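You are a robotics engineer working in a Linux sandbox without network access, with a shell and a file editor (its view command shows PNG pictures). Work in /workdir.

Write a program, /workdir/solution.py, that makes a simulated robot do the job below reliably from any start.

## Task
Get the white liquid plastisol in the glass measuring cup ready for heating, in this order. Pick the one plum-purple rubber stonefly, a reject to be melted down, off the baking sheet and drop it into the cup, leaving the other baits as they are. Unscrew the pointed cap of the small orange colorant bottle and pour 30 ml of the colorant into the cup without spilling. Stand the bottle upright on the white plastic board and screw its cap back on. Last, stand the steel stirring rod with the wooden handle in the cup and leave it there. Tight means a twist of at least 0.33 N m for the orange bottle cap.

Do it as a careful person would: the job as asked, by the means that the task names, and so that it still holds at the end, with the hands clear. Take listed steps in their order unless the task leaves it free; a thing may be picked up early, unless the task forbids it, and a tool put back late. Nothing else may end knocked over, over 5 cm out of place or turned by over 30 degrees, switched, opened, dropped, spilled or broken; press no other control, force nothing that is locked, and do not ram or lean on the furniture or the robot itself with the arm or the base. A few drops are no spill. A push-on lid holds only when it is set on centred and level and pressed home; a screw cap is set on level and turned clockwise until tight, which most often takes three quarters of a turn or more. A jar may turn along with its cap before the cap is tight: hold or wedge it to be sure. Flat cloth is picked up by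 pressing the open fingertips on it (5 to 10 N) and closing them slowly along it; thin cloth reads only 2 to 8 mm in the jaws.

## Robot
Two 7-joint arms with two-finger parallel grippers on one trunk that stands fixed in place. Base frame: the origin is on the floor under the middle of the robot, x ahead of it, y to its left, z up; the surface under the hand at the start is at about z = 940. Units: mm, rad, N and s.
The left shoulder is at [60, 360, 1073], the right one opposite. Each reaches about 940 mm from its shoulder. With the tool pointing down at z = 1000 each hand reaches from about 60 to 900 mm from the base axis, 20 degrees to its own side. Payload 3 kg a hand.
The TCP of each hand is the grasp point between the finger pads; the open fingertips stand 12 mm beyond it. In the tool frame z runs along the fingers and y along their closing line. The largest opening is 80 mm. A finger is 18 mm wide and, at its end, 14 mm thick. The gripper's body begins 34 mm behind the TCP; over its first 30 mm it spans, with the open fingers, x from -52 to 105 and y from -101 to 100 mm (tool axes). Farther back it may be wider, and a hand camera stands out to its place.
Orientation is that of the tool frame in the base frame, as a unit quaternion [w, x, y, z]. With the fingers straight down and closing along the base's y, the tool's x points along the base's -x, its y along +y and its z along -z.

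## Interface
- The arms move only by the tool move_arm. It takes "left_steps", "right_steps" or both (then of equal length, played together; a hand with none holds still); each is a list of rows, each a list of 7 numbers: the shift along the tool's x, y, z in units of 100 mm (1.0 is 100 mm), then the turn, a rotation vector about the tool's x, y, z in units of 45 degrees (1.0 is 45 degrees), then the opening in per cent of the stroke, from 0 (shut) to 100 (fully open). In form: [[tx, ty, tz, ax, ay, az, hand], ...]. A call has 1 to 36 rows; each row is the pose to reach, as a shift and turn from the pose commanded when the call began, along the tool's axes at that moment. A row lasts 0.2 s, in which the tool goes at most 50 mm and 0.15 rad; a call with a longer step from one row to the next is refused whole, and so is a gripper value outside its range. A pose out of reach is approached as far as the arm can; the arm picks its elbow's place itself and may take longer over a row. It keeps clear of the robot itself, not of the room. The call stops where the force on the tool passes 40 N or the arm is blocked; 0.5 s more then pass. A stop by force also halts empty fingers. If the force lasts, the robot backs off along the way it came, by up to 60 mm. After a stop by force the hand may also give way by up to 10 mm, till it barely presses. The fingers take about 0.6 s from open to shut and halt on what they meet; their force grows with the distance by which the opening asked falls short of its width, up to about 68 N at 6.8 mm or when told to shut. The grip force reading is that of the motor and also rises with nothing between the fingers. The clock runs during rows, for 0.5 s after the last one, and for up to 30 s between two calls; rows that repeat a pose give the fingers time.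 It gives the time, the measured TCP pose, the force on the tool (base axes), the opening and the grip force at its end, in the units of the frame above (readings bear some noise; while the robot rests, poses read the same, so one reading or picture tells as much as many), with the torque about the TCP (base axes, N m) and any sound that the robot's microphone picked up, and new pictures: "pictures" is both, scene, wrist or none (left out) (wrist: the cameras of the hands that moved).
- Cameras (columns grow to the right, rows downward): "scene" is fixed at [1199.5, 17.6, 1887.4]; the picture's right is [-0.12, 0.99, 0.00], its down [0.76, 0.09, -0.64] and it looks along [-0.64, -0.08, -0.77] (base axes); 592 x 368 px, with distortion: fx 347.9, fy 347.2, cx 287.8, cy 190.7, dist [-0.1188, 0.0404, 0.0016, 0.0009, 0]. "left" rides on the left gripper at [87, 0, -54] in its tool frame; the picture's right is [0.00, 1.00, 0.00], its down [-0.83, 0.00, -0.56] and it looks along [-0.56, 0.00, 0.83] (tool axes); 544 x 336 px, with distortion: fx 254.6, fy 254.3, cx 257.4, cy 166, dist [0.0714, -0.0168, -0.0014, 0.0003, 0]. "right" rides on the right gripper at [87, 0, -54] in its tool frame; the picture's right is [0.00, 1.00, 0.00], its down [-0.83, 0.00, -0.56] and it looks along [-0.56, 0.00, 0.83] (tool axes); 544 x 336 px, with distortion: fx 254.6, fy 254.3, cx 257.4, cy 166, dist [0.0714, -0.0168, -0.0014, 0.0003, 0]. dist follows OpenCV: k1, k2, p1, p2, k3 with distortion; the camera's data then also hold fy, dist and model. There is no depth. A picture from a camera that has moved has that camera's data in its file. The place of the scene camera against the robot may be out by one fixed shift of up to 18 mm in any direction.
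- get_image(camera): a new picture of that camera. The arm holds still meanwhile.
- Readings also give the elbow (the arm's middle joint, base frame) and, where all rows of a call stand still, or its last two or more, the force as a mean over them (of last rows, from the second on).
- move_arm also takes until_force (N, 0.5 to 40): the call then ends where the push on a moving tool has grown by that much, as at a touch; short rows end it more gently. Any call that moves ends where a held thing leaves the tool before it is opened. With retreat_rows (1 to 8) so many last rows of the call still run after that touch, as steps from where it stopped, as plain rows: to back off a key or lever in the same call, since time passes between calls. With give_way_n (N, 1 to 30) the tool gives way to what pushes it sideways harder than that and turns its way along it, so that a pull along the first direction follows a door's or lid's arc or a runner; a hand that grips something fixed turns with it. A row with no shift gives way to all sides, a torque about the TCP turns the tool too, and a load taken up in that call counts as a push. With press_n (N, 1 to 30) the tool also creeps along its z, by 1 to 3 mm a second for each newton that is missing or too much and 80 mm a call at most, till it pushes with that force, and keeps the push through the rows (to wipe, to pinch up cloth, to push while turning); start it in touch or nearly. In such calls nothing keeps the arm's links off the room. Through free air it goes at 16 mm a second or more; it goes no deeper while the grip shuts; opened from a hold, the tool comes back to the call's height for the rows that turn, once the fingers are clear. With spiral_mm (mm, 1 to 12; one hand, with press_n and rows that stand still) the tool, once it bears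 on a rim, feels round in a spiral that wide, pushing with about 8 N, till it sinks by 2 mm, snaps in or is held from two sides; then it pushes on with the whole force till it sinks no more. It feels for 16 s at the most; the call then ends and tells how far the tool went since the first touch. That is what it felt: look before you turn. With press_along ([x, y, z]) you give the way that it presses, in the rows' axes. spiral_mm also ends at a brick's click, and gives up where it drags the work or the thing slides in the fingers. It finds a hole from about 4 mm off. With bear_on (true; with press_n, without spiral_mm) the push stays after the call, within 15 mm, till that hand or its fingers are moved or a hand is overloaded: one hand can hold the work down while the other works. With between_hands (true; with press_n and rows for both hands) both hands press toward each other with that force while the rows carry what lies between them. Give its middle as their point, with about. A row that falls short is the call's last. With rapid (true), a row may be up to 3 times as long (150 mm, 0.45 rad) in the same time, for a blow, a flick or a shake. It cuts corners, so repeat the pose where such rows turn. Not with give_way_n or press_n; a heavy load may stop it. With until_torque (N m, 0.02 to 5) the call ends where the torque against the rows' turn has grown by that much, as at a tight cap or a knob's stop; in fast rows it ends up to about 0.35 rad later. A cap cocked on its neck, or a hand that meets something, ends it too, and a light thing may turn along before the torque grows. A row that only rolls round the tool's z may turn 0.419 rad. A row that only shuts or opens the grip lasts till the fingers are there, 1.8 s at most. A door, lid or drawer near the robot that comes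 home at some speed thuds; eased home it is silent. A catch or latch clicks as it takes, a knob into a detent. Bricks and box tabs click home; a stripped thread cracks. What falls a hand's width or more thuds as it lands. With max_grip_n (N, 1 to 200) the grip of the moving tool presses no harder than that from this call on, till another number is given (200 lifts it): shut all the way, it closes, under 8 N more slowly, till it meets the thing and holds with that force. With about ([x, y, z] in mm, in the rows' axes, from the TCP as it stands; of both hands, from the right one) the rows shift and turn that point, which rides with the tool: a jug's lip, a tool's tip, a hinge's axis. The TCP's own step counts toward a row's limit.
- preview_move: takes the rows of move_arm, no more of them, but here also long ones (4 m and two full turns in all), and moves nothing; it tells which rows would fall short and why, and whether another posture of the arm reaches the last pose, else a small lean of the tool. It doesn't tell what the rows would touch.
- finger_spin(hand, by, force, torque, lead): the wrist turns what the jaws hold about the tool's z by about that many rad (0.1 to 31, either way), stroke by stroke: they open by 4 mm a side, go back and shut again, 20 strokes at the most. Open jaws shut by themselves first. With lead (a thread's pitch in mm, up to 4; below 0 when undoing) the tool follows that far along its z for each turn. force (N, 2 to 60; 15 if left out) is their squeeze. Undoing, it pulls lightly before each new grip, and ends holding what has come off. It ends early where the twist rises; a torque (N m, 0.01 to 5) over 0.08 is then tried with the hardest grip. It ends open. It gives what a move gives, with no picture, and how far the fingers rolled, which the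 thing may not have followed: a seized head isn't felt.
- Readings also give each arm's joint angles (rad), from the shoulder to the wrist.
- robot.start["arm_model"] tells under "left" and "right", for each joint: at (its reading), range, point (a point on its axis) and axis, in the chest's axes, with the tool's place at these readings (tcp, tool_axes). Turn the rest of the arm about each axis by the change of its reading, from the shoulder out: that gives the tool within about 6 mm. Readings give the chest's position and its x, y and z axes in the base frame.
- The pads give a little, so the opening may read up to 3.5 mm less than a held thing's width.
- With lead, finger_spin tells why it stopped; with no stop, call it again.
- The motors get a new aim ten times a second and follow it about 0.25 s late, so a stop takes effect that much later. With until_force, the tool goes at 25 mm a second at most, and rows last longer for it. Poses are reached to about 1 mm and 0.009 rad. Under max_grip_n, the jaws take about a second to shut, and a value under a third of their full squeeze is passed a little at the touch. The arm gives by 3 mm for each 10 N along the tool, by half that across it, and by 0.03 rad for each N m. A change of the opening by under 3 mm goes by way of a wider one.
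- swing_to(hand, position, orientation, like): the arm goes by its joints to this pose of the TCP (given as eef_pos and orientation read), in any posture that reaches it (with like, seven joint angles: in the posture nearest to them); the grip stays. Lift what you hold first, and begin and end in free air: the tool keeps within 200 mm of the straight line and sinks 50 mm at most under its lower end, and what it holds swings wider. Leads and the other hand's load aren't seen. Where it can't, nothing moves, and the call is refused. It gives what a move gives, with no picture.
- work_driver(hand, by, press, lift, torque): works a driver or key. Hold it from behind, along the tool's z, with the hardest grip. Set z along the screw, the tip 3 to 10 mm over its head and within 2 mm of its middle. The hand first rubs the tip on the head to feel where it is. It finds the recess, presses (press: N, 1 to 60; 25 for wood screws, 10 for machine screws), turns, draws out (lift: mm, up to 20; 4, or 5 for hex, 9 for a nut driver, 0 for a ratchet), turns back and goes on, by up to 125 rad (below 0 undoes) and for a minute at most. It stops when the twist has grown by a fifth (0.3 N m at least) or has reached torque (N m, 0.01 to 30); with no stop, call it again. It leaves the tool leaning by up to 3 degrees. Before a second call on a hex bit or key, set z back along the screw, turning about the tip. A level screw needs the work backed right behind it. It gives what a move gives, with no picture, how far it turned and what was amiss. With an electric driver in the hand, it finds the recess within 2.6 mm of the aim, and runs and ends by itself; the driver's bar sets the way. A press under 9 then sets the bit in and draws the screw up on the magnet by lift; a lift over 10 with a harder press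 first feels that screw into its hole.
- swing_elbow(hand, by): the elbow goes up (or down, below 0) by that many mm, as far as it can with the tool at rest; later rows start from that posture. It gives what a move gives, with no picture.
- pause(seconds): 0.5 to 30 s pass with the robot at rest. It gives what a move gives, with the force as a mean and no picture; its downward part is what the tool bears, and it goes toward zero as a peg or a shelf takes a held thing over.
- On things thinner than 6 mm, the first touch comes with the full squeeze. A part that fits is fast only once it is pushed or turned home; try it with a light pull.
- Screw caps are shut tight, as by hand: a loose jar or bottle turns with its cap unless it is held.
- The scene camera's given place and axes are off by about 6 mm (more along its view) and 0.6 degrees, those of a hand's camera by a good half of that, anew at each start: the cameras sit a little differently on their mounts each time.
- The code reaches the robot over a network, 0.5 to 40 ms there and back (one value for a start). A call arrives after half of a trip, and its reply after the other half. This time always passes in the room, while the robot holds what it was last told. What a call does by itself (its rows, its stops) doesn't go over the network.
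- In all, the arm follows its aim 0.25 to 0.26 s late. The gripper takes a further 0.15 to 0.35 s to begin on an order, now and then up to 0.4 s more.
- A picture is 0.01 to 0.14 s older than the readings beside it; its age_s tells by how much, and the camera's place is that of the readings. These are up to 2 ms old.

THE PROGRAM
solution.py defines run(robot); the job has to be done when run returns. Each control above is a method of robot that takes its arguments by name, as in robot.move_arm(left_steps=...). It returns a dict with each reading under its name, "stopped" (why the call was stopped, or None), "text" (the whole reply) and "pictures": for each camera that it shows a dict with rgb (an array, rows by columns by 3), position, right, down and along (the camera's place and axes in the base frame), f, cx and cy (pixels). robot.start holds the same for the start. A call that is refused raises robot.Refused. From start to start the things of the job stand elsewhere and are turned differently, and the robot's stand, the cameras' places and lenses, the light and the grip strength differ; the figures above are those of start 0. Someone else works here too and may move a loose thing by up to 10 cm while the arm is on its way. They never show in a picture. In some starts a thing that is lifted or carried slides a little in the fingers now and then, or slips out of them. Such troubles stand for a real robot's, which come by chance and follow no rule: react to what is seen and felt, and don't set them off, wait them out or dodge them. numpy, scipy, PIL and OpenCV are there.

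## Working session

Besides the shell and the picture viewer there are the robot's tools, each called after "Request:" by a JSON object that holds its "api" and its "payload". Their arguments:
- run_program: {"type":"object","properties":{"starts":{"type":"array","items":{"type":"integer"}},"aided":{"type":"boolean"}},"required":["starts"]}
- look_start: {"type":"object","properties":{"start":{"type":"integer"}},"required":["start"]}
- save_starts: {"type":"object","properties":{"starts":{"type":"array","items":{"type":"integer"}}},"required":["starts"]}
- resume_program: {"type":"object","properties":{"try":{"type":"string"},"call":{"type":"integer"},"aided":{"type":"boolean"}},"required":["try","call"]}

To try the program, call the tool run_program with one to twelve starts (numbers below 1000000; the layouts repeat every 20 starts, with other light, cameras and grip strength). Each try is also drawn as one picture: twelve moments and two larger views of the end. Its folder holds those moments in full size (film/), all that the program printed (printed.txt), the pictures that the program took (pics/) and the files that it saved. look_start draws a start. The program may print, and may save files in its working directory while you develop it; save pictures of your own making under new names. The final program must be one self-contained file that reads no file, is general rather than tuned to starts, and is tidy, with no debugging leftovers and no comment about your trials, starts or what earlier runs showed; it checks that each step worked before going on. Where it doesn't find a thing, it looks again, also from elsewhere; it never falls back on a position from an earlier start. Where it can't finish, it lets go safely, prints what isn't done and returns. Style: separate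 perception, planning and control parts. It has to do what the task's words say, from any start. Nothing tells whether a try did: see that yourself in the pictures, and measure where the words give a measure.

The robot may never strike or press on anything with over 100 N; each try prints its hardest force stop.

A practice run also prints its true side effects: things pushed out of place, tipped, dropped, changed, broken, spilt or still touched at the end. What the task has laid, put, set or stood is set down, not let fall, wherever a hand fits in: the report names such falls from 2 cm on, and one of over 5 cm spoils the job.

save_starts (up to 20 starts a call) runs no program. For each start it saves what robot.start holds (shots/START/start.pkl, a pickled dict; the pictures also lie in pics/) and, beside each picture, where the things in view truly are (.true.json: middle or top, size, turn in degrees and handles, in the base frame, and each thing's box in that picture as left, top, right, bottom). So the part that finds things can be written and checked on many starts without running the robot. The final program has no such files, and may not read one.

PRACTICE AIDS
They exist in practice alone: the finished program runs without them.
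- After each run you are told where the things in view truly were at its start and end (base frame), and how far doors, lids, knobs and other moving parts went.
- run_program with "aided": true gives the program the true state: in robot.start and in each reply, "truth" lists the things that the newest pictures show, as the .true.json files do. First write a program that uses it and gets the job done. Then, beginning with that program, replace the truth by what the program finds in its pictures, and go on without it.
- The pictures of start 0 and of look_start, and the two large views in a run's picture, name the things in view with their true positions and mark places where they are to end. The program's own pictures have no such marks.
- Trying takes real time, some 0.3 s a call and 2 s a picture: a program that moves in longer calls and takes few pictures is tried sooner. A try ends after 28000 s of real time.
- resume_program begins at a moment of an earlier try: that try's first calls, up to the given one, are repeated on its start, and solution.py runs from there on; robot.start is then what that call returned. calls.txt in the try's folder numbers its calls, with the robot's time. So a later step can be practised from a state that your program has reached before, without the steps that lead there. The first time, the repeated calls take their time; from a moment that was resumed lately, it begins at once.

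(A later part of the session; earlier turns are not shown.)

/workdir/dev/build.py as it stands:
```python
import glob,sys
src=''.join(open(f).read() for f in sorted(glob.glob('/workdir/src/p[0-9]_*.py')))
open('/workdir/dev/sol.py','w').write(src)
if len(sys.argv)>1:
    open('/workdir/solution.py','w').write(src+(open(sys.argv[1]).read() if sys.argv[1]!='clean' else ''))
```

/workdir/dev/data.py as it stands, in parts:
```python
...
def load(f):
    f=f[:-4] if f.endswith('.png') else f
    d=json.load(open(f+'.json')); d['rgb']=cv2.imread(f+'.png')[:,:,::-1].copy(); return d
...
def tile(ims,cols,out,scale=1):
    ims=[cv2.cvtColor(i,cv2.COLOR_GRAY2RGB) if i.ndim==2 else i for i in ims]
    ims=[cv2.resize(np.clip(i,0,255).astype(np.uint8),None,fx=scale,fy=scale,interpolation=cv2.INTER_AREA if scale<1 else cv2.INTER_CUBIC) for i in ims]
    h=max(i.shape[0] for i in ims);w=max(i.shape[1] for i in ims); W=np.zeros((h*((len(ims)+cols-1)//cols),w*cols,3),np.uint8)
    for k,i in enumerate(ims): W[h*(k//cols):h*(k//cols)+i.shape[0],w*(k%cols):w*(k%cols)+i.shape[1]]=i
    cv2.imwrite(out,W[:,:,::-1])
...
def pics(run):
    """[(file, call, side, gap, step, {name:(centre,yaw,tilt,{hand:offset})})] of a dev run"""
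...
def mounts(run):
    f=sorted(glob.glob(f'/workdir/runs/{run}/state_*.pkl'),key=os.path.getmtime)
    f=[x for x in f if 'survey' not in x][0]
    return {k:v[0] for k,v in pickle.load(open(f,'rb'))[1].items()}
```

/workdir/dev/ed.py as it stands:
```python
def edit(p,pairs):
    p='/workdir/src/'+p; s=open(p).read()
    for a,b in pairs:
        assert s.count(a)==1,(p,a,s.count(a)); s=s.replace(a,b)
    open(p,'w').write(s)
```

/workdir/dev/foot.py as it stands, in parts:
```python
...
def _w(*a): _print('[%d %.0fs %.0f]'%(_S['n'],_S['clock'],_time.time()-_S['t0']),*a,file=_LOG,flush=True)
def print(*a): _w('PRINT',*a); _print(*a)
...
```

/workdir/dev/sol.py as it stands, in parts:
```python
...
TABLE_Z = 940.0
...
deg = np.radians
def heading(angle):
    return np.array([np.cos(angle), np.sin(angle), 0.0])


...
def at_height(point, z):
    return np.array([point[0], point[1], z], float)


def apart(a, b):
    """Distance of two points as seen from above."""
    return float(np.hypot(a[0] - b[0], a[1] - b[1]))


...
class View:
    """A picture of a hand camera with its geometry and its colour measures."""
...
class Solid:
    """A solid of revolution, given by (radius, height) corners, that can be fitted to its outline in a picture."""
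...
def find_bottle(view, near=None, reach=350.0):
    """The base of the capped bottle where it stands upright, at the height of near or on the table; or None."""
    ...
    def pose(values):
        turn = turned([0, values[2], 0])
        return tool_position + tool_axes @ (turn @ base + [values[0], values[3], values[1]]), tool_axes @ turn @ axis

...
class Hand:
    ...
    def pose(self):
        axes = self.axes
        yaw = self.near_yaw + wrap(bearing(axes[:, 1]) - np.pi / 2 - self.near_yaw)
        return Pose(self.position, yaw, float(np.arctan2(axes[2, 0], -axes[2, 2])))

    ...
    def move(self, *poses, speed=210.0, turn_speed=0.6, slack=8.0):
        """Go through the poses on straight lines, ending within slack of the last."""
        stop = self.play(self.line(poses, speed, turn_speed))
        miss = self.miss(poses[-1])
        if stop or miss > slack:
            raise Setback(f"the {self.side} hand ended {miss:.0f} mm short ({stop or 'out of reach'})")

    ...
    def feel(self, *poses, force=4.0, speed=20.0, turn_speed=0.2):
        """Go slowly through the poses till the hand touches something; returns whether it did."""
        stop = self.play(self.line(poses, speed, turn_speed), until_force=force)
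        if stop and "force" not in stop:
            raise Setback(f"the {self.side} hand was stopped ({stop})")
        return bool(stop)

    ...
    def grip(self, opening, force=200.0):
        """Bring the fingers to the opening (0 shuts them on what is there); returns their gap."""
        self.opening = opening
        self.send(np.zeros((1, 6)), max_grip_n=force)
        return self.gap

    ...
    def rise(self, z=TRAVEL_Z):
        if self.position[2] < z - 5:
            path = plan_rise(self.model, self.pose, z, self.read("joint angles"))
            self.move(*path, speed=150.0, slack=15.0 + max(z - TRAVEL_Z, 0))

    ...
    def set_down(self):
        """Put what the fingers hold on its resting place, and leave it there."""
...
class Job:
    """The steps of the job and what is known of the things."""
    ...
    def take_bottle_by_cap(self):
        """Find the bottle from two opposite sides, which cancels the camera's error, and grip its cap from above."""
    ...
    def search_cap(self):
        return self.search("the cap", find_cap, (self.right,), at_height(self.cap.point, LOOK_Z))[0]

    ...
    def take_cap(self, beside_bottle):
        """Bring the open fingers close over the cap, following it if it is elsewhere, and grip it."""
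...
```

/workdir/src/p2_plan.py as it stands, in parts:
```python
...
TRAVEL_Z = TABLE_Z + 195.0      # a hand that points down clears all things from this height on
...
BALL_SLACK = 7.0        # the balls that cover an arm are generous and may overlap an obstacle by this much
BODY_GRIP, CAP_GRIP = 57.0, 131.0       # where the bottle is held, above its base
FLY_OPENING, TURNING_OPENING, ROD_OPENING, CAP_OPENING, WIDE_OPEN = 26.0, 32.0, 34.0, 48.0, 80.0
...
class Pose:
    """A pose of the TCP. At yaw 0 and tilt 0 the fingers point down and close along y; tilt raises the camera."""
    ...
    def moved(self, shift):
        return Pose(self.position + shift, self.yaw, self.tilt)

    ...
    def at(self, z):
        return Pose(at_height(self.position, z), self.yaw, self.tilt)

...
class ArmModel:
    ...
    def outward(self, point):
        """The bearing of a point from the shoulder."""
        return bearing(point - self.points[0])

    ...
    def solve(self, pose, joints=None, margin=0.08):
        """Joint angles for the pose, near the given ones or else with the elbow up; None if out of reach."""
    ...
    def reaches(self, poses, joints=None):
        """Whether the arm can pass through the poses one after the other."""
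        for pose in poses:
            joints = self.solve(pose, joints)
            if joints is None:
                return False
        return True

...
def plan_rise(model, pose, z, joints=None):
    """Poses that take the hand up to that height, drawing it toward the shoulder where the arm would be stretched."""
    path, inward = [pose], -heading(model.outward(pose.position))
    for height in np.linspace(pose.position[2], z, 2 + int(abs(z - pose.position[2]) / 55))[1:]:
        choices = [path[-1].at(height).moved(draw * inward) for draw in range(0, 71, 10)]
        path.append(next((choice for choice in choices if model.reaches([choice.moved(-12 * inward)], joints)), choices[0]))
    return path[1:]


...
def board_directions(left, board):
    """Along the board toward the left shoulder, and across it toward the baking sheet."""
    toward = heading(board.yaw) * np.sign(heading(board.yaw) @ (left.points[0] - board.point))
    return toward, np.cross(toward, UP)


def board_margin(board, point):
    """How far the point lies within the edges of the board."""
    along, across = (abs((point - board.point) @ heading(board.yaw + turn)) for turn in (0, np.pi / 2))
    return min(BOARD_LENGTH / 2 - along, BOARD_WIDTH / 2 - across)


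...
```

```bash
cd /workdir; cat > /tmp/e2.py <<'EOF'
import sys; sys.path.insert(0,'/workdir/dev')
from ed import edit
edit('p2_plan.py',[('''        choices = [path[-1].at(height).moved(draw * inward) for draw in range(0, 71, 10)]
        path.append(next((choice for choice in choices if model.reaches([choice.moved(-12 * inward)], joints)), choices[0]))
''','''        path.append(path[-1].at(height))
        for draw in range(0, 71, 10):
            solved = model.solve(path[-1].moved((draw - 12) * inward), joints)
            if solved is not None:
                if solved[3] < STRETCHED_ELBOW:
                    path[-1] = path[-1].moved(draw * inward)
                break
'''),
('''BODY_GRIP, CAP_GRIP =''','''STRETCHED_ELBOW = 0.9   # with less bend than this in its elbow, an arm is near the end of its reach
BODY_GRIP, CAP_GRIP =''')])
EOF
python3 /tmp/e2.py
cat > dev/conf_inject.py <<'EOF'
_CASES={(419,-43):'lie2',(482,10):'late2',(424,-29):'lie0',(406,34):'lie1',(435,144):'lie3',(432,41):'bottle',(415,-13):'late',(416,110):'liewood'}
def _case(job): return min(_CASES.items(),key=lambda kv:apart(kv[0],job.cup+21.7*heading(job.cup_handle)))[1]
def _misplace(job,case,beside=False):
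    h=job.right; job.cap=job.search_cap() if not beside else job.cap; job.take_cap(beside); tw,iw=board_directions(job.left.model,job.board); b=job.board.point; h.rest=None; h.rise()
    if case.startswith('late'):
        p=h.position+(95 if case=='late' else 60)*heading(h.model.outward(h.position)+np.pi)
        z=TABLE_Z+(11 if board_margin(job.board,p)>0 else 0)
        h.rest=Pose(at_height(p,z+13),h.pose.yaw); h.set_down()
    else:
        p={'lie0':b+20*tw,'lie1':b+20*iw,'lie2':b+40*tw-30*iw,'lie3':b+30*tw,'liewood':at_height(b+230*tw,TABLE_Z)}[case]
        o=h.model.outward(p); yaw=o+deg({'lie0':170,'lie1':100,'lie2':-95,'lie3':60,'liewood':120}[case])
        z=TABLE_Z+(0 if case=='liewood' else 11)
        h.move(Pose(at_height(p,TRAVEL_Z),yaw),Pose(at_height(p,TRAVEL_Z),yaw,deg(68)),slack=50.)
        h.move(Pose(at_height(p,z+80),h.pose.yaw,h.pose.tilt),slack=50.,speed=100.); h.feel(h.pose.at(z+36),speed=25.); h.grip(45.); h.move(h.pose.at(TRAVEL_Z),slack=80.); h.move(Pose(at_height(p,TRAVEL_Z),yaw),slack=50.)
    _w('INJECTED',case)
_sb=Job.stand_bottle; _done=set()
def _sb2(self):
    c=_case(self)
    if 'a' not in _done and c.startswith('lie'): _done.add('a'); _misplace(self,c)
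    _sb(self)
    if 'b' not in _done and c.startswith('late'): _done.add('b'); _misplace(self,c,True)
Job.stand_bottle=_sb2
_cb=Job.check_bottle
def _cb2(self):
    if 'c' not in _done and _case(self)=='bottle':
        _done.add('c'); old=self.bottle; self.take_bottle_by_cap(); tw,iw=board_directions(self.left.model,self.board)
        self.right.rest=Pose(at_height(old+98*tw,TABLE_Z+CAP_GRIP),self.right.pose.yaw); self.right.set_down(); self.bottle=old; _w('INJECTED bottle',board_margin(self.board,old+98*tw))
    _cb(self)
Job.check_bottle=_cb2
_ONLY=['survey','open_bottle','stand_bottle','close_bottle']
EOF
cp dev/conf_inject.py dev/conf.py; python3 dev/build.py dev/foot.py; python3 dev/names.py | tail -1; ls runs | grep 041
```

```text
lines 1911 longest 125
041_start221
041_start226
041_start228
041_start231
041_start234
041_start236
041_start237
041_start238
```

Request:
{"api": "run_program", "payload": {"starts": [221,226,228,231,234,236,237,238], "aided": true}}

```text
start 221: the program ran to its end; ended at 371 s after 176 calls; force stops 0; side effects: none; picture: runs/042_start221/film.png
truly, at the start (base frame, mm): plum stonefly middle [704.0, 218.0, 947.0], turned 37.0 degrees; measuring cup middle [424.0, -29.0, 998.0], turned 36.0 degrees; orange colorant bottle middle [469.0, -141.0, 1003.0], turned -59.0 degrees; white board top [743.0, -261.0, 950.0], turned -45.0 degrees; stirring rod middle [374.0, 94.0, 948.0], turned -146.0 degrees; orange bottle cap middle [469.0, -141.0, 1080.0], turned -59.0 degrees; tub lid middle [703.0, 91.0, 999.0], turned -45.0 degrees; plastisol puck middle [703.0, 91.0, 967.0], turned -45.0 degrees; bait tub middle [703.0, 91.0, 974.0], turned -45.0 degrees; baking sheet middle [752.0, 195.0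, 952.0], turned -43.0 degrees; black stonefly middle [640.0, 357.0, 947.0], turned 10.0 degrees; brown stonefly middle [725.0, 324.0, 947.0], turned 105.0 degrees; brown stonefly middle [701.0, 359.0, 947.0], turned 125.0 degrees; amber grub middle [771.0, 81.0, 949.0]; black stonefly middle [659.0, 393.0, 947.0], turned 5.0 degrees; lime stonefly middle [815.0, 240.0, 948.0]
truly, at the end (base frame, mm): plum stonefly middle [704.0, 218.0, 947.0], turned 37.0 degrees; measuring cup middle [424.0, -29.0, 998.0], turned 36.0 degrees; orange colorant bottle middle [695.0, -262.0, 1014.0], turned -46.0 degrees; white board top [743.0, -261.0, 950.0], turned -45.0 degrees; stirring rod middle [374.0, 94.0, 948.0], turned -146.0 degrees; brown stonefly middle [701.0, 359.0, 947.0], turned 125.0 degrees; brown stonefly middle [725.0, 324.0, 947.0], turned 105.0 degrees
truly, parts that move: hook drawer slides from 0 (shut) to 300 (open) mm: 0 at the start, 0 to 0 on the way, 0 at the end; tool drawer slides from 0 (shut) to 300 (open) mm: 0 at the start, 0 to 0 on the way, 0 at the end
Trying again: the right hand ended 80 mm short (out of reach).
Trying again: the right hand ended 1 mm short (stopped in row 4 (right hand): the held thing left the tool; the commanded pose is now the measured one).
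Done.

start 226: the program ran to its end; ended at 319 s after 159 calls; force stops 0; side effects: dropper orange/cap on the floor; picture: runs/042_start226/film.png
truly, at the start (base frame, mm): plum stonefly middle [704.0, 218.0, 947.0], turned 37.0 degrees; measuring cup middle [406.0, 34.0, 998.0], turned -154.0 degrees; orange colorant bottle middle [556.0, -117.0, 1003.0], turned -140.0 degrees; white board top [742.0, -262.0, 950.0], turned -45.0 degrees; stirring rod middle [314.0, 139.0, 948.0], turned 48.0 degrees; orange bottle cap middle [556.0, -117.0, 1080.0], turned -140.0 degrees; tub lid middle [703.0, 90.0, 999.0], turned -45.0 degrees; plastisol puck middle [703.0, 90.0, 967.0], turned -45.0 degrees; bait tub middle [703.0, 90.0, 974.0], turned -45.0 degrees; baking sheet middle [752.0, 195.0, 952.0], turned -43.0 degrees; black stonefly middle [640.0, 356.0, 947.0], turned 10.0 degrees; amber grub middle [771.0, 81.0, 949.0]; brown stonefly middle [725.0, 324.0, 947.0], turned 105.0 degrees; brown stonefly middle [701.0, 359.0, 947.0], turned 125.0 degrees; black stonefly middle [659.0, 393.0, 947.0], turned 5.0 degrees; olive grub middle [796.0, 95.0, 949.0], turned -43.0 degrees
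truly, at the end (base frame, mm): plum stonefly middle [704.0, 218.0, 947.0], turned 37.0 degrees; measuring cup middle [406.0, 34.0, 998.0], turned -154.0 degrees; orange colorant bottle middle [657.0, -224.0, 1014.0], turned -159.0 degrees; white board top [742.0, -262.0, 950.0], turned -45.0 degrees; stirring rod middle [314.0, 139.0, 948.0], turned 48.0 degrees
truly, parts that move: hook drawer slides from 0 (shut) to 300 (open) mm: 0 at the start, 0 to 0 on the way, 0 at the end; tool drawer slides from 0 (shut) to 300 (open) mm: 0 at the start, 0 to 0 on the way, 0 at the end
Trying again: the right hand ended 113 mm short (out of reach).
Trying again: the cap cannot be gripped where it is.
Trying again: the cap is not to be seen.
Not done: standing the bottle on the board; screwing the cap on; standing the rod in the cup. Reason: the cap cannot be gripped where it is.

start 228: the program ran to its end; ended at 378 s after 166 calls; force stops 0; side effects: none; picture: runs/042_start228/film.png
truly, at the start (base frame, mm): plum stonefly middle [704.0, 218.0, 947.0], turned 37.0 degrees; measuring cup middle [419.0, -43.0, 998.0], turned 144.0 degrees; orange colorant bottle middle [522.0, 28.0, 1003.0], turned 8.0 degrees; white board top [742.0, -262.0, 950.0], turned -45.0 degrees; stirring rod middle [327.0, 93.0, 948.0], turned -109.0 degrees; orange bottle cap middle [522.0, 28.0, 1080.0], turned 8.0 degrees
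truly, at the end (base frame, mm): plum stonefly middle [704.0, 218.0, 947.0], turned 37.0 degrees; measuring cup middle [419.0, -43.0, 998.0], turned 144.0 degrees; orange colorant bottle middle [698.0, -266.0, 1014.0], turned 30.0 degrees; white board top [742.0, -262.0, 950.0], turned -45.0 degrees; stirring rod middle [327.0, 93.0, 948.0], turned -109.0 degrees; black stonefly middle [640.0, 356.0, 947.0], turned 10.0 degrees; black stonefly middle [659.0, 393.0, 947.0], turned 5.0 degrees; brown stonefly middle [701.0, 359.0, 947.0], turned 125.0 degrees; brown stonefly middle [725.0, 324.0, 947.0], turned 105.0 degrees
truly, parts that move: hook drawer slides from 0 (shut) to 300 (open) mm: 0 at the start, 0 to 0 on the way, 0 at the end; tool drawer slides from 0 (shut) to 300 (open) mm: 0 at the start, 0 to 0 on the way, 0 at the end
Done.

start 231: the program ran to its end; ended at 198 s after 96 calls; force stops 0; side effects: none; picture: runs/042_start231/film.png
truly, at the start (base frame, mm): plum stonefly middle [704.0, 218.0, 947.0], turned 37.0 degrees; measuring cup middle [416.0, 110.0, 998.0], turned -142.0 degrees; orange colorant bottle middle [380.0, -40.0, 1003.0], turned 120.0 degrees; white board top [742.0, -262.0, 950.0], turned -45.0 degrees; stirring rod middle [388.0, 251.0, 948.0], turned 39.0 degrees; orange bottle cap middle [380.0, -40.0, 1080.0], turned 120.0 degrees; tub lid middle [703.0, 90.0, 999.0], turned -45.0 degrees
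truly, at the end (base frame, mm): plum stonefly middle [704.0, 218.0, 947.0], turned 37.0 degrees; measuring cup middle [417.0, 111.0, 998.0], turned -141.0 degrees; orange colorant bottle middle [656.0, -222.0, 1014.0], turned 140.0 degrees; white board top [742.0, -262.0, 950.0], turned -45.0 degrees; stirring rod middle [388.0, 251.0, 948.0], turned 39.0 degrees; black stonefly middle [640.0, 356.0, 947.0], turned 10.0 degrees; black stonefly middle [659.0, 393.0, 947.0], turned 5.0 degrees; brown stonefly middle [701.0, 359.0, 947.0], turned 125.0 degrees; brown stonefly middle [725.0, 324.0, 947.0], turned 105.0 degrees
truly, parts that move: hook drawer slides from 0 (shut) to 300 (open) mm: 0 at the start, 0 to 0 on the way, 0 at the end; tool drawer slides from 0 (shut) to 300 (open) mm: 0 at the start, 0 to 0 on the way, 0 at the end
Not done: standing the bottle on the board; screwing the cap on; standing the rod in the cup. Reason: the right hand was stopped (stopped in row 7 (right hand): the arm was blocked (hand on something outside); the commanded pose is now the measured one).

start 234: the program ran to its end; ended at 340 s after 161 calls; force stops 0; side effects: none; picture: runs/042_start234/film.png
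truly, at the start (base frame, mm): plum stonefly middle [704.0, 289.0, 947.0], turned 37.0 degrees; measuring cup middle [435.0, 144.0, 998.0], turned 125.0 degrees; orange colorant bottle middle [506.0, -76.0, 1003.0], turned 147.0 degrees; white board top [742.0, -191.0, 950.0], turned -45.0 degrees; stirring rod middle [339.0, 211.0, 948.0], turned 45.0 degrees; orange bottle cap middle [506.0, -76.0, 1080.0], turned 147.0 degrees; tub lid middle [703.0, 161.0, 999.0], turned -45.0 degrees
truly, at the end (base frame, mm): plum stonefly middle [704.0, 289.0, 947.0], turned 37.0 degrees; measuring cup middle [435.0, 144.0, 998.0], turned 125.0 degrees; orange colorant bottle middle [674.0, -167.0, 1014.0], turned 165.0 degrees; white board top [743.0, -191.0, 950.0], turned -45.0 degrees; stirring rod middle [339.0, 211.0, 948.0], turned 45.0 degrees; black stonefly middle [640.0, 427.0, 947.0], turned 10.0 degrees; black stonefly middle [659.0, 463.0, 947.0], turned 5.0 degrees; brown stonefly middle [701.0, 430.0, 947.0], turned 125.0 degrees; tub lid middle [703.0, 161.0, 999.0], turned -45.0 degrees; brown stonefly middle [725.0, 394.0, 947.0], turned 105.0 degrees; bait tub middle [703.0, 161.0, 974.0], turned -45.0 degrees
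truly, parts that move: tool drawer slides from 0 (shut) to 300 (open) mm: 0 at the start, 0 to 0 on the way, 0 at the end; hook drawer slides from 0 (shut) to 300 (open) mm: 0 at the start, 0 to 0 on the way, 0 at the end
Done.

start 236: the program ran to its end; ended at 516 s after 279 calls; force stops 0; side effects: none; picture: runs/042_start236/film.png
truly, at the start (base frame, mm): plum stonefly middle [704.0, 218.0, 947.0], turned 37.0 degrees; measuring cup middle [432.0, 41.0, 998.0], turned -121.0 degrees; orange colorant bottle middle [548.0, -40.0, 1003.0], turned 8.0 degrees; white board top [743.0, -261.0, 950.0], turned -45.0 degrees; stirring rod middle [338.0, 141.0, 948.0], turned 45.0 degrees; orange bottle cap middle [548.0, -40.0, 1080.0], turned 8.0 degrees; plastic board middle [743.0, -261.0, 945.0], turned -45.0 degrees
truly, at the end (base frame, mm): measuring cup middle [432.0, 41.0, 998.0], turned -121.0 degrees; orange colorant bottle middle [601.0, -165.0, 1013.0], turned 30.0 degrees; white board top [743.0, -261.0, 950.0], turned -45.0 degrees; stirring rod middle [338.0, 141.0, 948.0], turned 45.0 degrees
truly, parts that move: hook drawer slides from 0 (shut) to 300 (open) mm: 0 at the start, 0 to 0 on the way, 0 at the end; tool drawer slides from 0 (shut) to 300 (open) mm: 0 at the start, 0 to 0 on the way, 0 at the end
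Trying again: the bottle cannot be made out steadily.
Trying again: the bottle cannot be made out steadily.
Trying again: the bottle cannot be made out steadily.
Not done: screwing the cap on; standing the rod in the cup. Reason: the bottle cannot be made out steadily.

start 237: the program ran to its end; ended at 399 s after 180 calls; force stops 0; side effects: none; picture: runs/042_start237/film.png
truly, at the start (base frame, mm): plum stonefly middle [704.0, 218.0, 947.0], turned 37.0 degrees; measuring cup middle [415.0, -13.0, 998.0], turned -78.0 degrees; orange colorant bottle middle [589.0, 26.0, 1003.0], turned -53.0 degrees; white board top [742.0, -262.0, 950.0], turned -45.0 degrees; stirring rod middle [339.0, 141.0, 948.0], turned 45.0 degrees; orange bottle cap middle [589.0, 26.0, 1080.0], turned -53.0 degrees; tub lid middle [703.0, 90.0, 999.0], turned -45.0 degrees; black stonefly middle [640.0, 356.0, 947.0], turned 10.0 degrees; plastisol puck middle [703.0, 90.0, 967.0], turned -45.0 degrees; bait tub middle [703.0, 90.0, 974.0], turned -45.0 degrees; plastic board middle [742.0, -262.0, 945.0], turned -45.0 degrees; black stonefly middle [659.0, 393.0, 947.0], turned 5.0 degrees; brown stonefly middle [701.0, 359.0, 947.0], turned 125.0 degrees; brown stonefly middle [725.0, 324.0, 947.0], turned 105.0 degrees; baking sheet middle [752.0, 195.0, 952.0], turned -43.0 degrees
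truly, at the end (base frame, mm): plum stonefly middle [704.0, 218.0, 947.0], turned 37.0 degrees; measuring cup middle [415.0, -13.0, 998.0], turned -78.0 degrees; orange colorant bottle middle [698.0, -261.0, 1014.0], turned -48.0 degrees; white board top [742.0, -262.0, 950.0], turned -45.0 degrees; stirring rod middle [339.0, 141.0, 948.0], turned 45.0 degrees; black stonefly middle [640.0, 356.0, 947.0], turned 10.0 degrees; black stonefly middle [659.0, 393.0, 947.0], turned 5.0 degrees; brown stonefly middle [701.0, 359.0, 947.0], turned 125.0 degrees; brown stonefly middle [725.0, 324.0, 947.0], turned 105.0 degrees
truly, parts that move: hook drawer slides from 0 (shut) to 300 (open) mm: 0 at the start, 0 to 0 on the way, 0 at the end; tool drawer slides from 0 (shut) to 300 (open) mm: 0 at the start, 0 to 0 on the way, 0 at the end
Trying again: the cap cannot be gripped where it is.
Trying again: the cap cannot be gripped where it is.
Done.

start 238: the program ran to its end; ended at 337 s after 151 calls; force stops 0; side effects: none; picture: runs/042_start238/film.png
truly, at the start (base frame, mm): plum stonefly middle [739.0, 183.0, 947.0], turned 37.0 degrees; measuring cup middle [482.0, 10.0, 998.0], turned -38.0 degrees; orange colorant bottle middle [563.0, -104.0, 1003.0], turned 141.0 degrees; white board top [778.0, -297.0, 950.0], turned -45.0 degrees; stirring rod middle [374.0, 105.0, 948.0], turned 45.0 degrees; orange bottle cap middle [563.0, -104.0, 1080.0], turned 141.0 degrees; tub lid middle [738.0, 55.0, 999.0], turned -45.0 degrees; plastisol puck middle [738.0, 55.0, 967.0], turned -45.0 degrees; bait tub middle [738.0, 55.0, 974.0], turned -45.0 degrees
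truly, at the end (base frame, mm): plum stonefly middle [739.0, 183.0, 947.0], turned 37.0 degrees; measuring cup middle [482.0, 10.0, 998.0], turned -38.0 degrees; orange colorant bottle middle [686.0, -293.0, 1014.0], turned 152.0 degrees; white board top [778.0, -297.0, 950.0], turned -45.0 degrees; stirring rod middle [374.0, 105.0, 948.0], turned 45.0 degrees; orange bottle cap middle [686.0, -293.0, 1091.0], turned -133.0 degrees
truly, parts that move: hook drawer slides from 0 (shut) to 300 (open) mm: 0 at the start, 0 to 0 on the way, 0 at the end; tool drawer slides from 0 (shut) to 300 (open) mm: 0 at the start, 0 to 0 on the way, 0 at the end
Done.
```

```bash
cd /workdir; for s in 221 226 228 234; do echo "=== $s"; awk '/INJECTED/{f=1} f' runs/042_start$s/log.txt | grep -v "first_free\|find_in_f" | cut -c1-230 | sed 's/ | \(cup\|board\|rod\|fly\)[^|]*//g' | head -24; done; echo; grep -n "INJECTED" runs/042_start236/log.txt;  awk '/INJECTED/{f=1} f' runs/042_start236/log.txt | grep "find_bottle" | head -12
```

```text
=== 221
[81 172s 288] INJECTED lie0
[83 174s 293]   pic right gap 44.8 fly [704 218 947] y37 t0| bottle [ 640  151 1275] y-34 t1 l[ 5.7 -0.6 -0. ]| rod [374  94 948] y-146 t0 | cap [ 692 -255  959] y53 t1
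[83 174s 293]   find_cap Cap(point=array([ 707.35, -259.91,  951.  ]), side=np.float64(2.792526803190927))
[87 183s 311]   pic right gap 47.9 fly [704 218 947] y37 t0| bottle [ 640  151 1275] y-34 t1 l[ 5.7 -0.5 -0.1]| rod [374  94 948] y-146 t0 | cap [ 692 -255  959] y53 t1
[87 183s 311]   find_cap Cap(point=array([ 709.26, -262.28,  951.  ]), side=np.float64(2.792526803190927))
[93 192s 327]   feel right False [ 706.3 -260.5  969.9] to end [ 0.8   0.41 -0.1 ] F [ 0.4  0.4 -0.9]
[94 196s 334]   grip right (0.0, 8.0) 23.7
[95 198s 336]   grip right (0.0,) 22.8
[97 203s 352]   ! move_arm ['right hand out of reach, approached as far as the arm can: row 13 (row 13: the arm is stretched; short by 8.0 mm and 0.157 rad)']
[98 204s 354]   ! move_arm ['right hand out of reach, approached as far as the arm can: row 1 (row 1: the arm is stretched; short by 6.0 mm and 0.105 rad)']
[98 204s 354] PRINT Trying again: the right hand ended 80 mm short (out of reach).
[100 206s 360]   pic right gap 22.8 fly [704 218 947] y37 t0| bottle [ 639  150 1275] y-34 t1 l[5.6 0.6 0.1]| rod [374  94 948] y-146 t0 | cap [ 718 -290 1148] y-147 t5
[100 206s 361]   find_cap None
[102 208s 365]   pic right gap 22.8 fly [704 218 947] y37 t0| bottle [ 639  150 1275] y-34 t1 l[5.6 0.6 0.2]| rod [374  94 948] y-146 t0 | cap [ 718 -290 1229] y-147 t5
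[102 208s 366]   find_cap None
[103 211s 370]   ! move_arm ['heard: thud', 'stopped in row 4 (right hand): the held thing left the tool; the commanded pose is now the measured one']
[103 211s 370] PRINT Trying again: the right hand ended 1 mm short (stopped in row 4 (right hand): the held thing left the tool; the commanded pose is now the measured one).
[105 212s 373]   pic right gap 0.0 fly [704 218 947] y37 t0| bottle [ 640  151 1275] y-34 t1 l[ 5.9 -0.5 -0.2]| rod [374  94 948] y-146 t0 | cap [ 691 -241  959] y88 t1
[105 212s 374]   find_cap Cap(point=array([ 699.47, -228.48,  951.  ]), side=np.float64(4.1887902047863905))
[108 217s 381]   pic right gap 48.3 fly [704 218 947] y37 t0| bottle [ 640  151 1275] y-34 t1 l[ 6.  -0.2  0.2]| rod [374  94 948] y-146 t0 | cap [ 691 -241  959] y88 t
[108 217s 382]   find_cap Cap(point=array([ 700.  , -227.79,  951.  ]), side=np.float64(4.1887902047863905))
[111 223s 390]   feel right False [ 698.4 -231.4  970. ] to end [ 0.4  -0.14  0.  ] F [ 0.5 -0.8 -0.1]
[112 227s 395]   grip right (0.0, 8.0) 23.6
[113 228s 396]   grip right (0.0,) 22.7
=== 226
[82 194s 381] INJECTED lie1
[84 196s 386]   pic right gap 44.7 fly [704 218 947] y37 t0| bottle [ 641  150 1278] y-115 t1 l[ 7.4 -0.3  0.2]| rod [314 139 948] y48 t0 | cap [ 739 -208  959] y-161
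[84 196s 387]   find_cap Cap(point=array([ 745.39, -221.37,  951.  ]), side=np.float64(1.9547687622336491))
[88 205s 406]   pic right gap 47.9 fly [704 218 947] y37 t0| bottle [ 640  149 1278] y-115 t1 l[7.4 1.  0.3]| rod [314 139 948] y48 t0 | cap [ 739 -208  959] y-161 t1
[88 205s 406]   find_cap Cap(point=array([ 745.35, -222.48,  951.  ]), side=np.float64(1.9547687622336491))
[91 212s 417]   feel right False [ 743.3 -217.8  970.1] to end [-0.55  0.97  0.1 ] F [ 0.5 -0.3  0.1]
[92 216s 423]   grip right (0.0, 8.0) 23.5
[93 217s 426]   grip right (0.0,) 22.9
[95 223s 438]   ! move_arm ['right hand out of reach, approached as far as the arm can: row 14 (row 14: the arm is stretched; short by 1.0 mm and 0.052 rad)']
[96 224s 440]   ! move_arm ['right hand out of reach, approached as far as the arm can: row 1 (row 1: the arm is stretched; short by 3.0 mm and 0.122 rad)']
[96 224s 440] PRINT Trying again: the right hand ended 113 mm short (out of reach).
[98 227s 447]   pic right gap 22.9 fly [704 218 947] y37 t0| bottle [ 640  149 1278] y-115 t1 l[7.4 0.9 0.4]| rod [314 139 948] y48 t0 | cap [ 715 -245 1145] y12 t55 
[98 227s 448]   find_cap None
[100 229s 454]   pic right gap 22.9 fly [704 218 947] y37 t0| bottle [ 640  149 1278] y-115 t1 l[7.3 0.9 0.4]| rod [314 139 948] y48 t0 | cap [ 716 -247 1225] y12 t56
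[100 229s 454]   find_cap None
[102 232s 461]   pic right gap 22.9 fly [704 218 947] y37 t0| bottle [ 640  150 1278] y-115 t1 l[ 7.4  0.6 -0.1]| rod [314 139 948] y48 t0 | cap [ 709 -137 1186] y21 
[102 232s 461]   find_cap None
[104 234s 467]   pic right gap 22.9 fly [704 218 947] y37 t0| bottle [ 641  149 1278] y-115 t1 l[7.6 0.3 0.7]| rod [314 139 948] y48 t0 | cap [ 715 -248 1184] y12 t56
[104 234s 468]   find_cap None
[106 235s 474]   pic right gap 22.9 fly [704 218 947] y37 t0| bottle [ 641  149 1278] y-115 t1 l[7.7 0.3 0.7]| rod [314 139 948] y48 t0 | cap [ 722 -357 1185] y2 t55 
[106 235s 474]   find_cap Cap(point=array([ 902.62, -535.93,  940.  ]), side=np.float64(5.585053606381854))
[106 235s 474] PRINT Trying again: the cap cannot be gripped where it is.
[107 237s 477]   ! move_arm ['heard: thud, thud']
[108 237s 478]   pic right gap 48.2 fly [704 218 947] y37 t0| bottle [ 641  149 1278] y-115 t1 l[7.8 0.2 0.6]| rod [314 139 948] y48 t0
=== 228
[85 213s 394] INJECTED lie2
[87 215s 398]   pic right gap 45.2 fly [704 218 947] y37 t0| bottle [ 638  153 1277] y30 t0 l[ 6.8 -0.3 -2.1]| rod [327  93 948] y-109 t0 | cap [ 702 -293  959] y-109 
[87 215s 399]   find_cap Cap(point=array([ 701.14, -276.48,  951.  ]), side=np.float64(4.886921905584122))
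[91 224s 415]   pic right gap 47.9 fly [704 218 947] y37 t0| bottle [ 638  152 1277] y30 t0 l[ 6.7  0.1 -1.4]| rod [327  93 948] y-109 t0 | cap [ 702 -293  959] y-109 
[91 224s 415]   find_cap Cap(point=array([ 699.58, -277.34,  951.  ]), side=np.float64(4.886921905584122))
[96 232s 427]   feel right False [ 701.  -281.3  970.6] to end [ 0.73 -0.02  0.6 ] F [-0.8  0.  -0.5]
[97 237s 433]   grip right (0.0, 8.0) 23.7
[98 238s 436]   grip right (0.0,) 23.0
[102 249s 462]   ! move_arm ["stopped in row 18 (right hand): the force on the tool changed by as much as was asked; the commanded pose now lies on the row's line, as far along as "]
[102 249s 462]   feel right True [ 815.1 -330.5  973.7] to end [ 1.49  0.21 15.7 ] F [-0.5  0.3  0.4]
[104 251s 466]   grip right (0.0, 4.0) 23.6
[105 252s 469]   grip right (29.6,) 29.4
[106 253s 471]   grip right (43.0,) 42.4
[109 257s 477]   pic right gap 42.4 fly [704 218 947] y37 t0| bottle [ 638  153 1277] y30 t0 l[ 6.8 -0.3 -2.2]| rod [327  93 948] y-109 t0 | cap [ 815 -329  973] y122 
[109 257s 477]   find_cap Cap(point=array([ 815.62, -329.75,  951.  ]), side=None)
[113 266s 489]   pic left gap 42.6 fly [704 218 947] y37 t0| bottle [ 695 -262 1143] y21 t0 l[ 7.   0.3 -1.3]| rod [327  93 948] y-109 t0 | cap [ 815 -329  973] y122 t
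[115 271s 498]   ! move_arm ["stopped in row 10 (left hand): the force on the tool changed by as much as was asked; the commanded pose now lies on the row's line, as far along as t"]
[115 271s 498]   feel left True [ 697.4 -265.5 1007.1] to end [-0.41 -0.46 18.01] F [-0.1 -0.2 -1.1]
[116 273s 501]   grip left (0.0, 4.0) 43.2
[117 274s 504]   grip left (49.2,) 49.5
[119 277s 511]   grip left (0.0, 6.0) 43.6
[120 279s 514]   grip left (0.0,) 42.7
[121 279s 515]   pic left gap 42.7 fly [704 218 947] y37 t0| bottle [ 698 -266 1014] y29 t0 l[ 6.9 -0.2  0.7]| rod [327  93 948] y-109 t0 | cap [ 815 -329  973] y122 t
[121 279s 515]   find_standing_bottle [ 697.47 -266.16  950.6 ]
=== 234
[82 170s 306] INJECTED lie3
[84 172s 311]   pic right gap 44.7 fly [704 289 947] y37 t0| bottle [ 639  151 1277] y171 t1 l[ 6.1 -0.1 -1.3]| rod [339 211 948] y45 t0 | cap [ 712 -172  973] y-55 t0
[84 172s 312]   find_cap Cap(point=array([ 709.6 , -173.63,  951.  ]), side=None)
[87 176s 322]   pic right gap 47.8 fly [704 289 947] y37 t0| bottle [ 639  151 1277] y171 t1 l[ 6.2 -0.3 -1.4]| rod [339 211 948] y45 t0 | cap [ 712 -172  973] y-55 t0
[87 176s 322]   find_cap Cap(point=array([ 710.67, -176.19,  951.  ]), side=None)
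[90 183s 335]   ! move_arm ["stopped in row 18 (right hand): the force on the tool changed by as much as was asked; the commanded pose now lies on the row's line, as far along as "]
[90 183s 335]   feel right True [ 712.  -176.3  963.2] to end [ 1.33 -0.11 13.2 ] F [0.6 0.5 0. ]
[92 187s 344]   grip right (0.0, 8.0) 23.2
[93 188s 346]   grip right (0.0,) 23.0
[97 198s 370]   ! move_arm ["stopped in row 20 (right hand): the force on the tool changed by as much as was asked; the commanded pose now lies on the row's line, as far along as "]
[97 198s 370]   feel right True [ 770.  -242.2  965.6] to end [ 0.19 -0.71  7.6 ] F [ 0.  -0.1  0.1]
[99 200s 374]   grip right (0.0, 4.0) 23.1
[100 201s 376]   grip right (29.1,) 29.3
[101 202s 378]   grip right (42.7,) 42.5
[104 206s 385]   pic right gap 42.5 fly [704 289 947] y37 t0| bottle [ 639  151 1277] y171 t1 l[ 6.1 -0.3 -1.3]| rod [339 211 948] y45 t0 | cap [ 768 -240  973] y-61 t
[104 206s 386]   find_cap Cap(point=array([ 766.96, -241.59,  951.  ]), side=None)
[108 214s 396]   pic left gap 41.9 fly [704 289 947] y37 t0| bottle [ 674 -168 1143] y166 t1 l[ 6.1 -0.2 -0.5]| rod [339 211 948] y45 t0 | cap [ 768 -240  973] y-61 t0
[110 219s 406]   ! move_arm ["stopped in row 10 (left hand): the force on the tool changed by as much as was asked; the commanded pose now lies on the row's line, as far along as t"]
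[110 219s 406]   feel left True [ 675.7 -168.4 1008. ] to end [ 0.6  -0.1  17.42] F [1.  0.3 0.1]
[111 220s 410]   grip left (0.0, 4.0) 42.5
[112 221s 414]   grip left (48.5,) 48.4
[114 225s 425]   grip left (0.0, 6.0) 42.6
[115 226s 428]   grip left (0.0,) 42.1
[116 226s 429]   pic left gap 42.1 fly [704 289 947] y37 t0| bottle [ 675 -167 1014] y166 t0 l[ 5.9  0.  -1.6]| rod [339 211 948] y45 t0 | cap [ 768 -240  973] y-61 t0

199:[138 310s 781] INJECTED bottle -8.511614841261547
[140 314s 794]   find_bottle None
[142 315s 799]   find_bottle None
[144 317s 805]   find_bottle None
[146 319s 812]   find_bottle None
[148 321s 819]   find_bottle None
[150 323s 827]   find_bottle None
[152 326s 833]   find_bottle [ 597.2  -162.72  951.  ]
[155 333s 843]   find_bottle None
[159 341s 853]   find_bottle [ 602.56 -162.39  940.  ]
[161 343s 856]   find_bottle None
[164 346s 859]   find_bottle [ 605.43 -162.66  940.  ]
[167 353s 867]   find_bottle None
```

```bash
cd /workdir; awk '/=== step close/{f=1} f' runs/042_start236/log.txt | grep -v first_free | sed 's/ | \(cup\|board\|rod\|fly\)[^|]*//g' | cut -c1-200 | sed -n 22,62p; ls runs/042_start236/pics | sed -n 20,40p; cat dev/data.py
```

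```text
[122 283s 672]   find_bottle [ 675.67 -235.48  951.  ]
[125 290s 692]   pic right gap 48.3 cup [432  41 998] y-121 t0 | bottle [ 676 -236 1014] y32 t0| rod [338 141 948] y45 t0 | cap [ 676 -236 1091] y-56 t0 r[-0.8  0.2 46.8]
[125 290s 692]   find_bottle [ 676.48 -234.21  951.  ]
[128 294s 705]   feel right False [ 676.4 -235.4 1082.8] to end [ 0.33 -0.56  0.8 ] F [-0.5 -0.8 -0.2]
[129 296s 710]   grip right (0.0,) 22.8
[133 305s 759]   ! move_arm ["stopped in row 17 (right hand): the force on the tool changed by as much as was asked; the commanded pose now lies on the row's line, as far along as "]
[133 305s 759]   feel right True [ 605.2 -169.3 1082.6] to end [-0.98  0.4  17.6 ] F [-0.5  0.4  1.4]
[135 307s 769]   grip right (0.0, 4.0) 23.7
[136 308s 773]   grip right (29.7,) 29.9
[137 309s 777]   grip right (42.8,) 42.8
[138 310s 781] INJECTED bottle -8.511614841261547
[140 314s 794]   pic right gap 42.8 cup [432  41 998] y-121 t0 | bottle [ 601 -165 1013] y30 t5| rod [338 141 948] y45 t0 | cap [ 597 -161 1090] y-58 t5
[140 314s 794]   find_bottle None
[142 315s 799]   pic right gap 42.8 cup [432  41 998] y-121 t0 | bottle [ 601 -165 1013] y30 t5| rod [338 141 948] y45 t0 | cap [ 597 -161 1090] y-58 t5
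[142 315s 799]   find_bottle None
[144 317s 804]   pic right gap 42.8 cup [432  41 998] y-121 t0 | bottle [ 601 -165 1013] y30 t5| rod [338 141 948] y45 t0 | cap [ 597 -161 1090] y-58 t5
[144 317s 805]   find_bottle None
[146 319s 812]   pic right gap 42.8 cup [432  41 998] y-121 t0 | bottle [ 601 -165 1013] y30 t5| rod [338 141 948] y45 t0 | cap [ 597 -161 1090] y-58 t5
[146 319s 812]   find_bottle None
[148 321s 819]   pic right gap 42.8 cup [432  41 998] y-121 t0 | bottle [ 601 -165 1013] y30 t5| rod [338 141 948] y45 t0 | cap [ 596 -161 1090] y-58 t5
[148 321s 819]   find_bottle None
[150 323s 827]   pic right gap 42.8 cup [432  41 998] y-121 t0 | bottle [ 601 -165 1013] y30 t5| rod [338 141 948] y45 t0 | cap [ 596 -161 1090] y-58 t5
[150 323s 827]   find_bottle None
[152 326s 833]   pic right gap 42.8 fly [704 218 947] y37 t0| bottle [ 601 -165 1013] y30 t5| rod [338 141 948] y45 t0 | cap [ 596 -161 1090] y-58 t5
[152 326s 833]   find_bottle [ 597.2  -162.72  951.  ]
[155 333s 843]   pic right gap 48.1 cup [432  41 998] y-121 t0 | bottle [ 601 -165 1013] y30 t5| rod [338 141 948] y45 t0 | cap [ 596 -161 1090] y-58 t5 r[-2. -2. 36.]
[155 333s 843]   find_bottle None
[159 341s 853]   pic right gap 48.1 fly [704 218 947] y37 t0| bottle [ 601 -165 1013] y30 t5| rod [338 141 948] y45 t0 | cap [ 596 -161 1090] y-58 t5
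[159 341s 853]   find_bottle [ 602.56 -162.39  940.  ]
[161 343s 856]   pic right gap 48.1 fly [704 218 947] y37 t0| bottle [ 601 -165 1013] y30 t5| rod [338 141 948] y45 t0 | cap [ 596 -161 1090] y-58 t5 r[ 6.1  1.2 37.8]
[161 343s 856]   find_bottle None
[164 346s 859]   pic right gap 48.1 fly [704 218 947] y37 t0| bottle [ 601 -165 1013] y30 t5| rod [338 141 948] y45 t0 | cap [ 596 -161 1090] y-58 t5
[164 346s 859]   find_bottle [ 605.43 -162.66  940.  ]
[167 353s 867]   pic right gap 48.1 cup [432  41 998] y-121 t0 | bottle [ 601 -165 1013] y30 t5| rod [338 141 948] y45 t0 | cap [ 596 -161 1090] y-58 t5 r[-10.2  -2.8  36.9]
[167 353s 867]   find_bottle None
[171 361s 875]   pic right gap 48.1 fly [704 218 947] y37 t0| bottle [ 601 -165 1013] y30 t5| rod [338 141 948] y45 t0 | cap [ 596 -161 1090] y-58 t5
[171 361s 875]   find_bottle [ 603.14 -162.46  940.  ]
[173 363s 878]   pic right gap 48.1 cup [432  41 998] y-121 t0 | bottle [ 601 -165 1013] y30 t5| rod [338 141 948] y45 t0 | cap [ 596 -161 1090] y-58 t5 r[ 5.5  3.1 35.1]
[173 363s 878]   find_bottle None
[176 365s 881]   pic right gap 48.1 fly [704 218 947] y37 t0| bottle [ 601 -165 1013] y30 t5| rod [338 141 948] y45 t0 | cap [ 596 -161 1090] y-58 t5
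[176 365s 881]   find_bottle [ 603.3  -162.77  940.  ]
021_left.png
023_left.json
023_left.png
026_left.json
026_left.png
031_right.json
031_right.png
036_right.json
036_right.png
040_right.json
040_right.png
087_right.json
087_right.png
089_right.json
089_right.png
094_left.json
094_left.png
104_left.json
104_left.png
107_right.json
107_right.png
import json,glob,os,numpy as np,cv2
def load(f):
    f=f[:-4] if f.endswith('.png') else f
    d=json.load(open(f+'.json')); d['rgb']=cv2.imread(f+'.png')[:,:,::-1].copy(); return d
def layout(s):
    T={}
    for c in ['scene','left','right']:
        for t in json.load(open(f'/workdir/shots/{s%20}/pics/000_{c}.true.json'))['things']: T[t['name']]=t
    return T
def u(a): a=np.radians(a); return np.array([np.cos(a),np.sin(a)])
def cupc(T): t=T['measuring cup']; return np.array(t['centre'][:2])+21.7*u(t["yaw"])
SURV=[21,23,25,28,31,33]
def surv(s):
    f=sorted(glob.glob(f'/workdir/runs/008_start{s}/pics/*.png')); L=[x for x in f if 'left' in x]; R=[x for x in f if 'right' in x]
    return dict(cl=L[1],cr=R[1],sheet=L[2],board=R[2],fly=L[3],b0=R[3],b1=R[4],cup=L[4],rod=L[5])
def tile(ims,cols,out,scale=1):
    ims=[cv2.cvtColor(i,cv2.COLOR_GRAY2RGB) if i.ndim==2 else i for i in ims]
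    ims=[cv2.resize(np.clip(i,0,255).astype(np.uint8),None,fx=scale,fy=scale,interpolation=cv2.INTER_AREA if scale<1 else cv2.INTER_CUBIC) for i in ims]
    h=max(i.shape[0] for i in ims);w=max(i.shape[1] for i in ims); W=np.zeros((h*((len(ims)+cols-1)//cols),w*cols,3),np.uint8)
    for k,i in enumerate(ims): W[h*(k//cols):h*(k//cols)+i.shape[0],w*(k%cols):w*(k%cols)+i.shape[1]]=i
    cv2.imwrite(out,W[:,:,::-1])
S2=[22,24,26,27,32,33]
def surv2(s):
    f=sorted(glob.glob(f'/workdir/runs/011_start{s}/pics/*.png')); return [x for x in f if 'left' in x],[x for x in f if 'right' in x]
def tool_of(p):
    import sol
    u_,_,v=np.linalg.svd(np.column_stack([p['right'],p['down'],p['along']])); u2,_,v2=np.linalg.svd(sol.CAMERA_AXES_IN_TOOL)
    R=u_@v@(u2@v2).T; return np.array(p['position'])-R@sol.CAMERA_IN_TOOL,R
class Dbg:
    def __init__(s): s.ims=[]
    def __call__(s,*a):
        if hasattr(a[0],'rgb'):
            v,rays,res,out=a; im=cv2.resize(np.clip(v.rgb,0,255).astype(np.uint8),None,fx=2,fy=2); px=v.project(v.origin+rays*100)
            for p in out: im[int(p[1]*2+1),int(p[0]*2+1)]=(255,255,0)
            for p,r in zip(px,res): cv2.circle(im,(int(p[0]*2+1),int(p[1]*2+1)),1,(0,255,255) if abs(r)<1.2 else (255,0,255),-1)
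            s.ims.append(im)
        else: print(' ',*a,end=' ')
import re,pickle
def pics(run):
    """[(file, call, side, gap, step, {name:(centre,yaw,tilt,{hand:offset})})] of a dev run"""
    files=[f for f in sorted(glob.glob(f'/workdir/runs/{run}/pics/*.png')) if not os.path.basename(f).startswith('000')]
    out=[];step=None
    for l in open(f'/workdir/runs/{run}/log.txt'):
        if '=== step' in l: step=l.split()[-1]
        m=re.match(r'\[(\d+) .*?\]\s+pic (\w+) gap ([\d.-]+) ?(.*)',l)
        if not m: continue
        T={}
        for e in m.group(4).split(' | '):
            k=re.match(r'(\w+) \[(.*?)\] y(-?\d+) t(-?\d+)(.*)',e)
            if k: T[k.group(1)]=(np.array(k.group(2).split(),float),int(k.group(3)),int(k.group(4)),{h:np.array(v.split(),float) for h,v in re.findall(r'([lr])\[(.*?)\]',k.group(5))})
        out.append([int(m.group(1)),m.group(2),float(m.group(3)),step,T])
    assert len(files)==len(out),(len(files),len(out))
    return [(f,*o) for f,o in zip(files,out)]
def mounts(run):
    f=sorted(glob.glob(f'/workdir/runs/{run}/state_*.pkl'),key=os.path.getmtime)
    f=[x for x in f if 'survey' not in x][0]
    return {k:v[0] for k,v in pickle.load(open(f,'rb'))[1].items()}
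```

```bash
cd /workdir; cat > /tmp/t2.py <<'EOF'
import sys; sys.path.insert(0,'/workdir/dev')
from sol import *; import sol
from data import *
run='042_start236'; M=mounts(run); ims=[]
bg=sol.best_on_grid
def b2(*a):
    r=bg(*a); print('  grid',r[0].round(1),round(r[1],2),end=''); return r
sol.best_on_grid=b2
ft=Solid.fit
def f2(s,*a):
    r=ft(s,*a); print('  fit',r[0].round(1),round(r[1],2),end=''); return r
Solid.fit=f2
for f,n,side,gap,step,T in pics(run):
    if side=='right' and step in('close_bottle','open_bottle') and 'bottle' in T and n<165:
        v=View(load(f),gap,M[side]); c=T['bottle'][0]; print(n,c,T['bottle'][2],end=''); print(find_bottle(v,at_height(c,c[2]-63),130.))
        if n in (122,140,142,155): ims.append(v.rgb)
tile(ims,2,'/tmp/a.png')
EOF
python3 /tmp/t2.py
```

```text
25 [ 548.  -40. 1003.] 0  grid [ 413. -105.  940.] 0.4  fit [0. 0.] 0.0None
29 [ 548.  -40. 1003.] 0  grid [557.  -38.5 940. ] 0.85  fit [-9.6 -1.6] 0.73[547.42383039 -40.06987    940.        ]
32 [ 548.  -40. 1003.] 0  grid [537. -40. 940.] 0.88  fit [10.7  1.4] 0.67[547.70561065 -38.64548896 940.        ]
69 [ 641.  150. 1278.] 1  grid [ 506.   15. 1215.] 0.4  fit [0. 0.] 0.0None
86 [ 674. -237. 1014.] 0  grid [ 669. -234.  951.] 0.52  fit [ 4.3 -5. ] 0.4None
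122 [ 676. -236. 1014.] 0  grid [ 685.  -234.5  951. ] 0.75  fit [-9.3 -1. ] 0.49[ 675.67085361 -235.47282872  951.        ]
125 [ 676. -236. 1014.] 0  grid [ 669. -235.  951.] 0.83  fit [7.5 0.8] 0.56[ 676.54104792 -234.2040162   951.        ]
140 [ 601. -165. 1013.] 5  grid [ 601.5 -168.   950. ] 0.57  fit [-1.9  5.1] 0.38None
142 [ 601. -165. 1013.] 5  grid [ 601. -166.  950.] 0.58  fit [-2.2  3.7] 0.4None
144 [ 601. -165. 1013.] 5  grid [ 620. -158.  950.] 0.75  fit [-0.8  0.9] 0.0None
146 [ 601. -165. 1013.] 5  grid [ 603. -164.  950.] 0.63  fit [-4.4  2.2] 0.52None
148 [ 601. -165. 1013.] 5  grid [ 592. -172.  950.] 0.4  fit [0. 0.] 0.0None
150 [ 601. -165. 1013.] 5  grid [ 594.5 -164.   950. ] 0.54  fit [5.3 1.1] 0.34None
152 [ 601. -165. 1013.] 5  grid [ 586. -159.  950.] 0.85  fit [12.8 -3.9] 0.39[ 598.76130919 -162.92068468  950.        ]
155 [ 601. -165. 1013.] 5  grid [ 606. -159.  950.] 0.84  fit [1.  0.6] 0.1None
159 [ 601. -165. 1013.] 5  grid [ 586. -160.  950.] 0.84  fit [11.9 -2.9] 0.35[ 597.87873399 -162.91918271  950.        ]
161 [ 601. -165. 1013.] 5  grid [ 588.  -160.5  950. ] 0.89  fit [ 9.3 -2. ] 0.26None
164 [ 601. -165. 1013.] 5  grid [ 584.  -159.5  950. ] 0.83  fit [13.8 -3.2] 0.4[ 597.75457967 -162.74849534  950.        ]
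```

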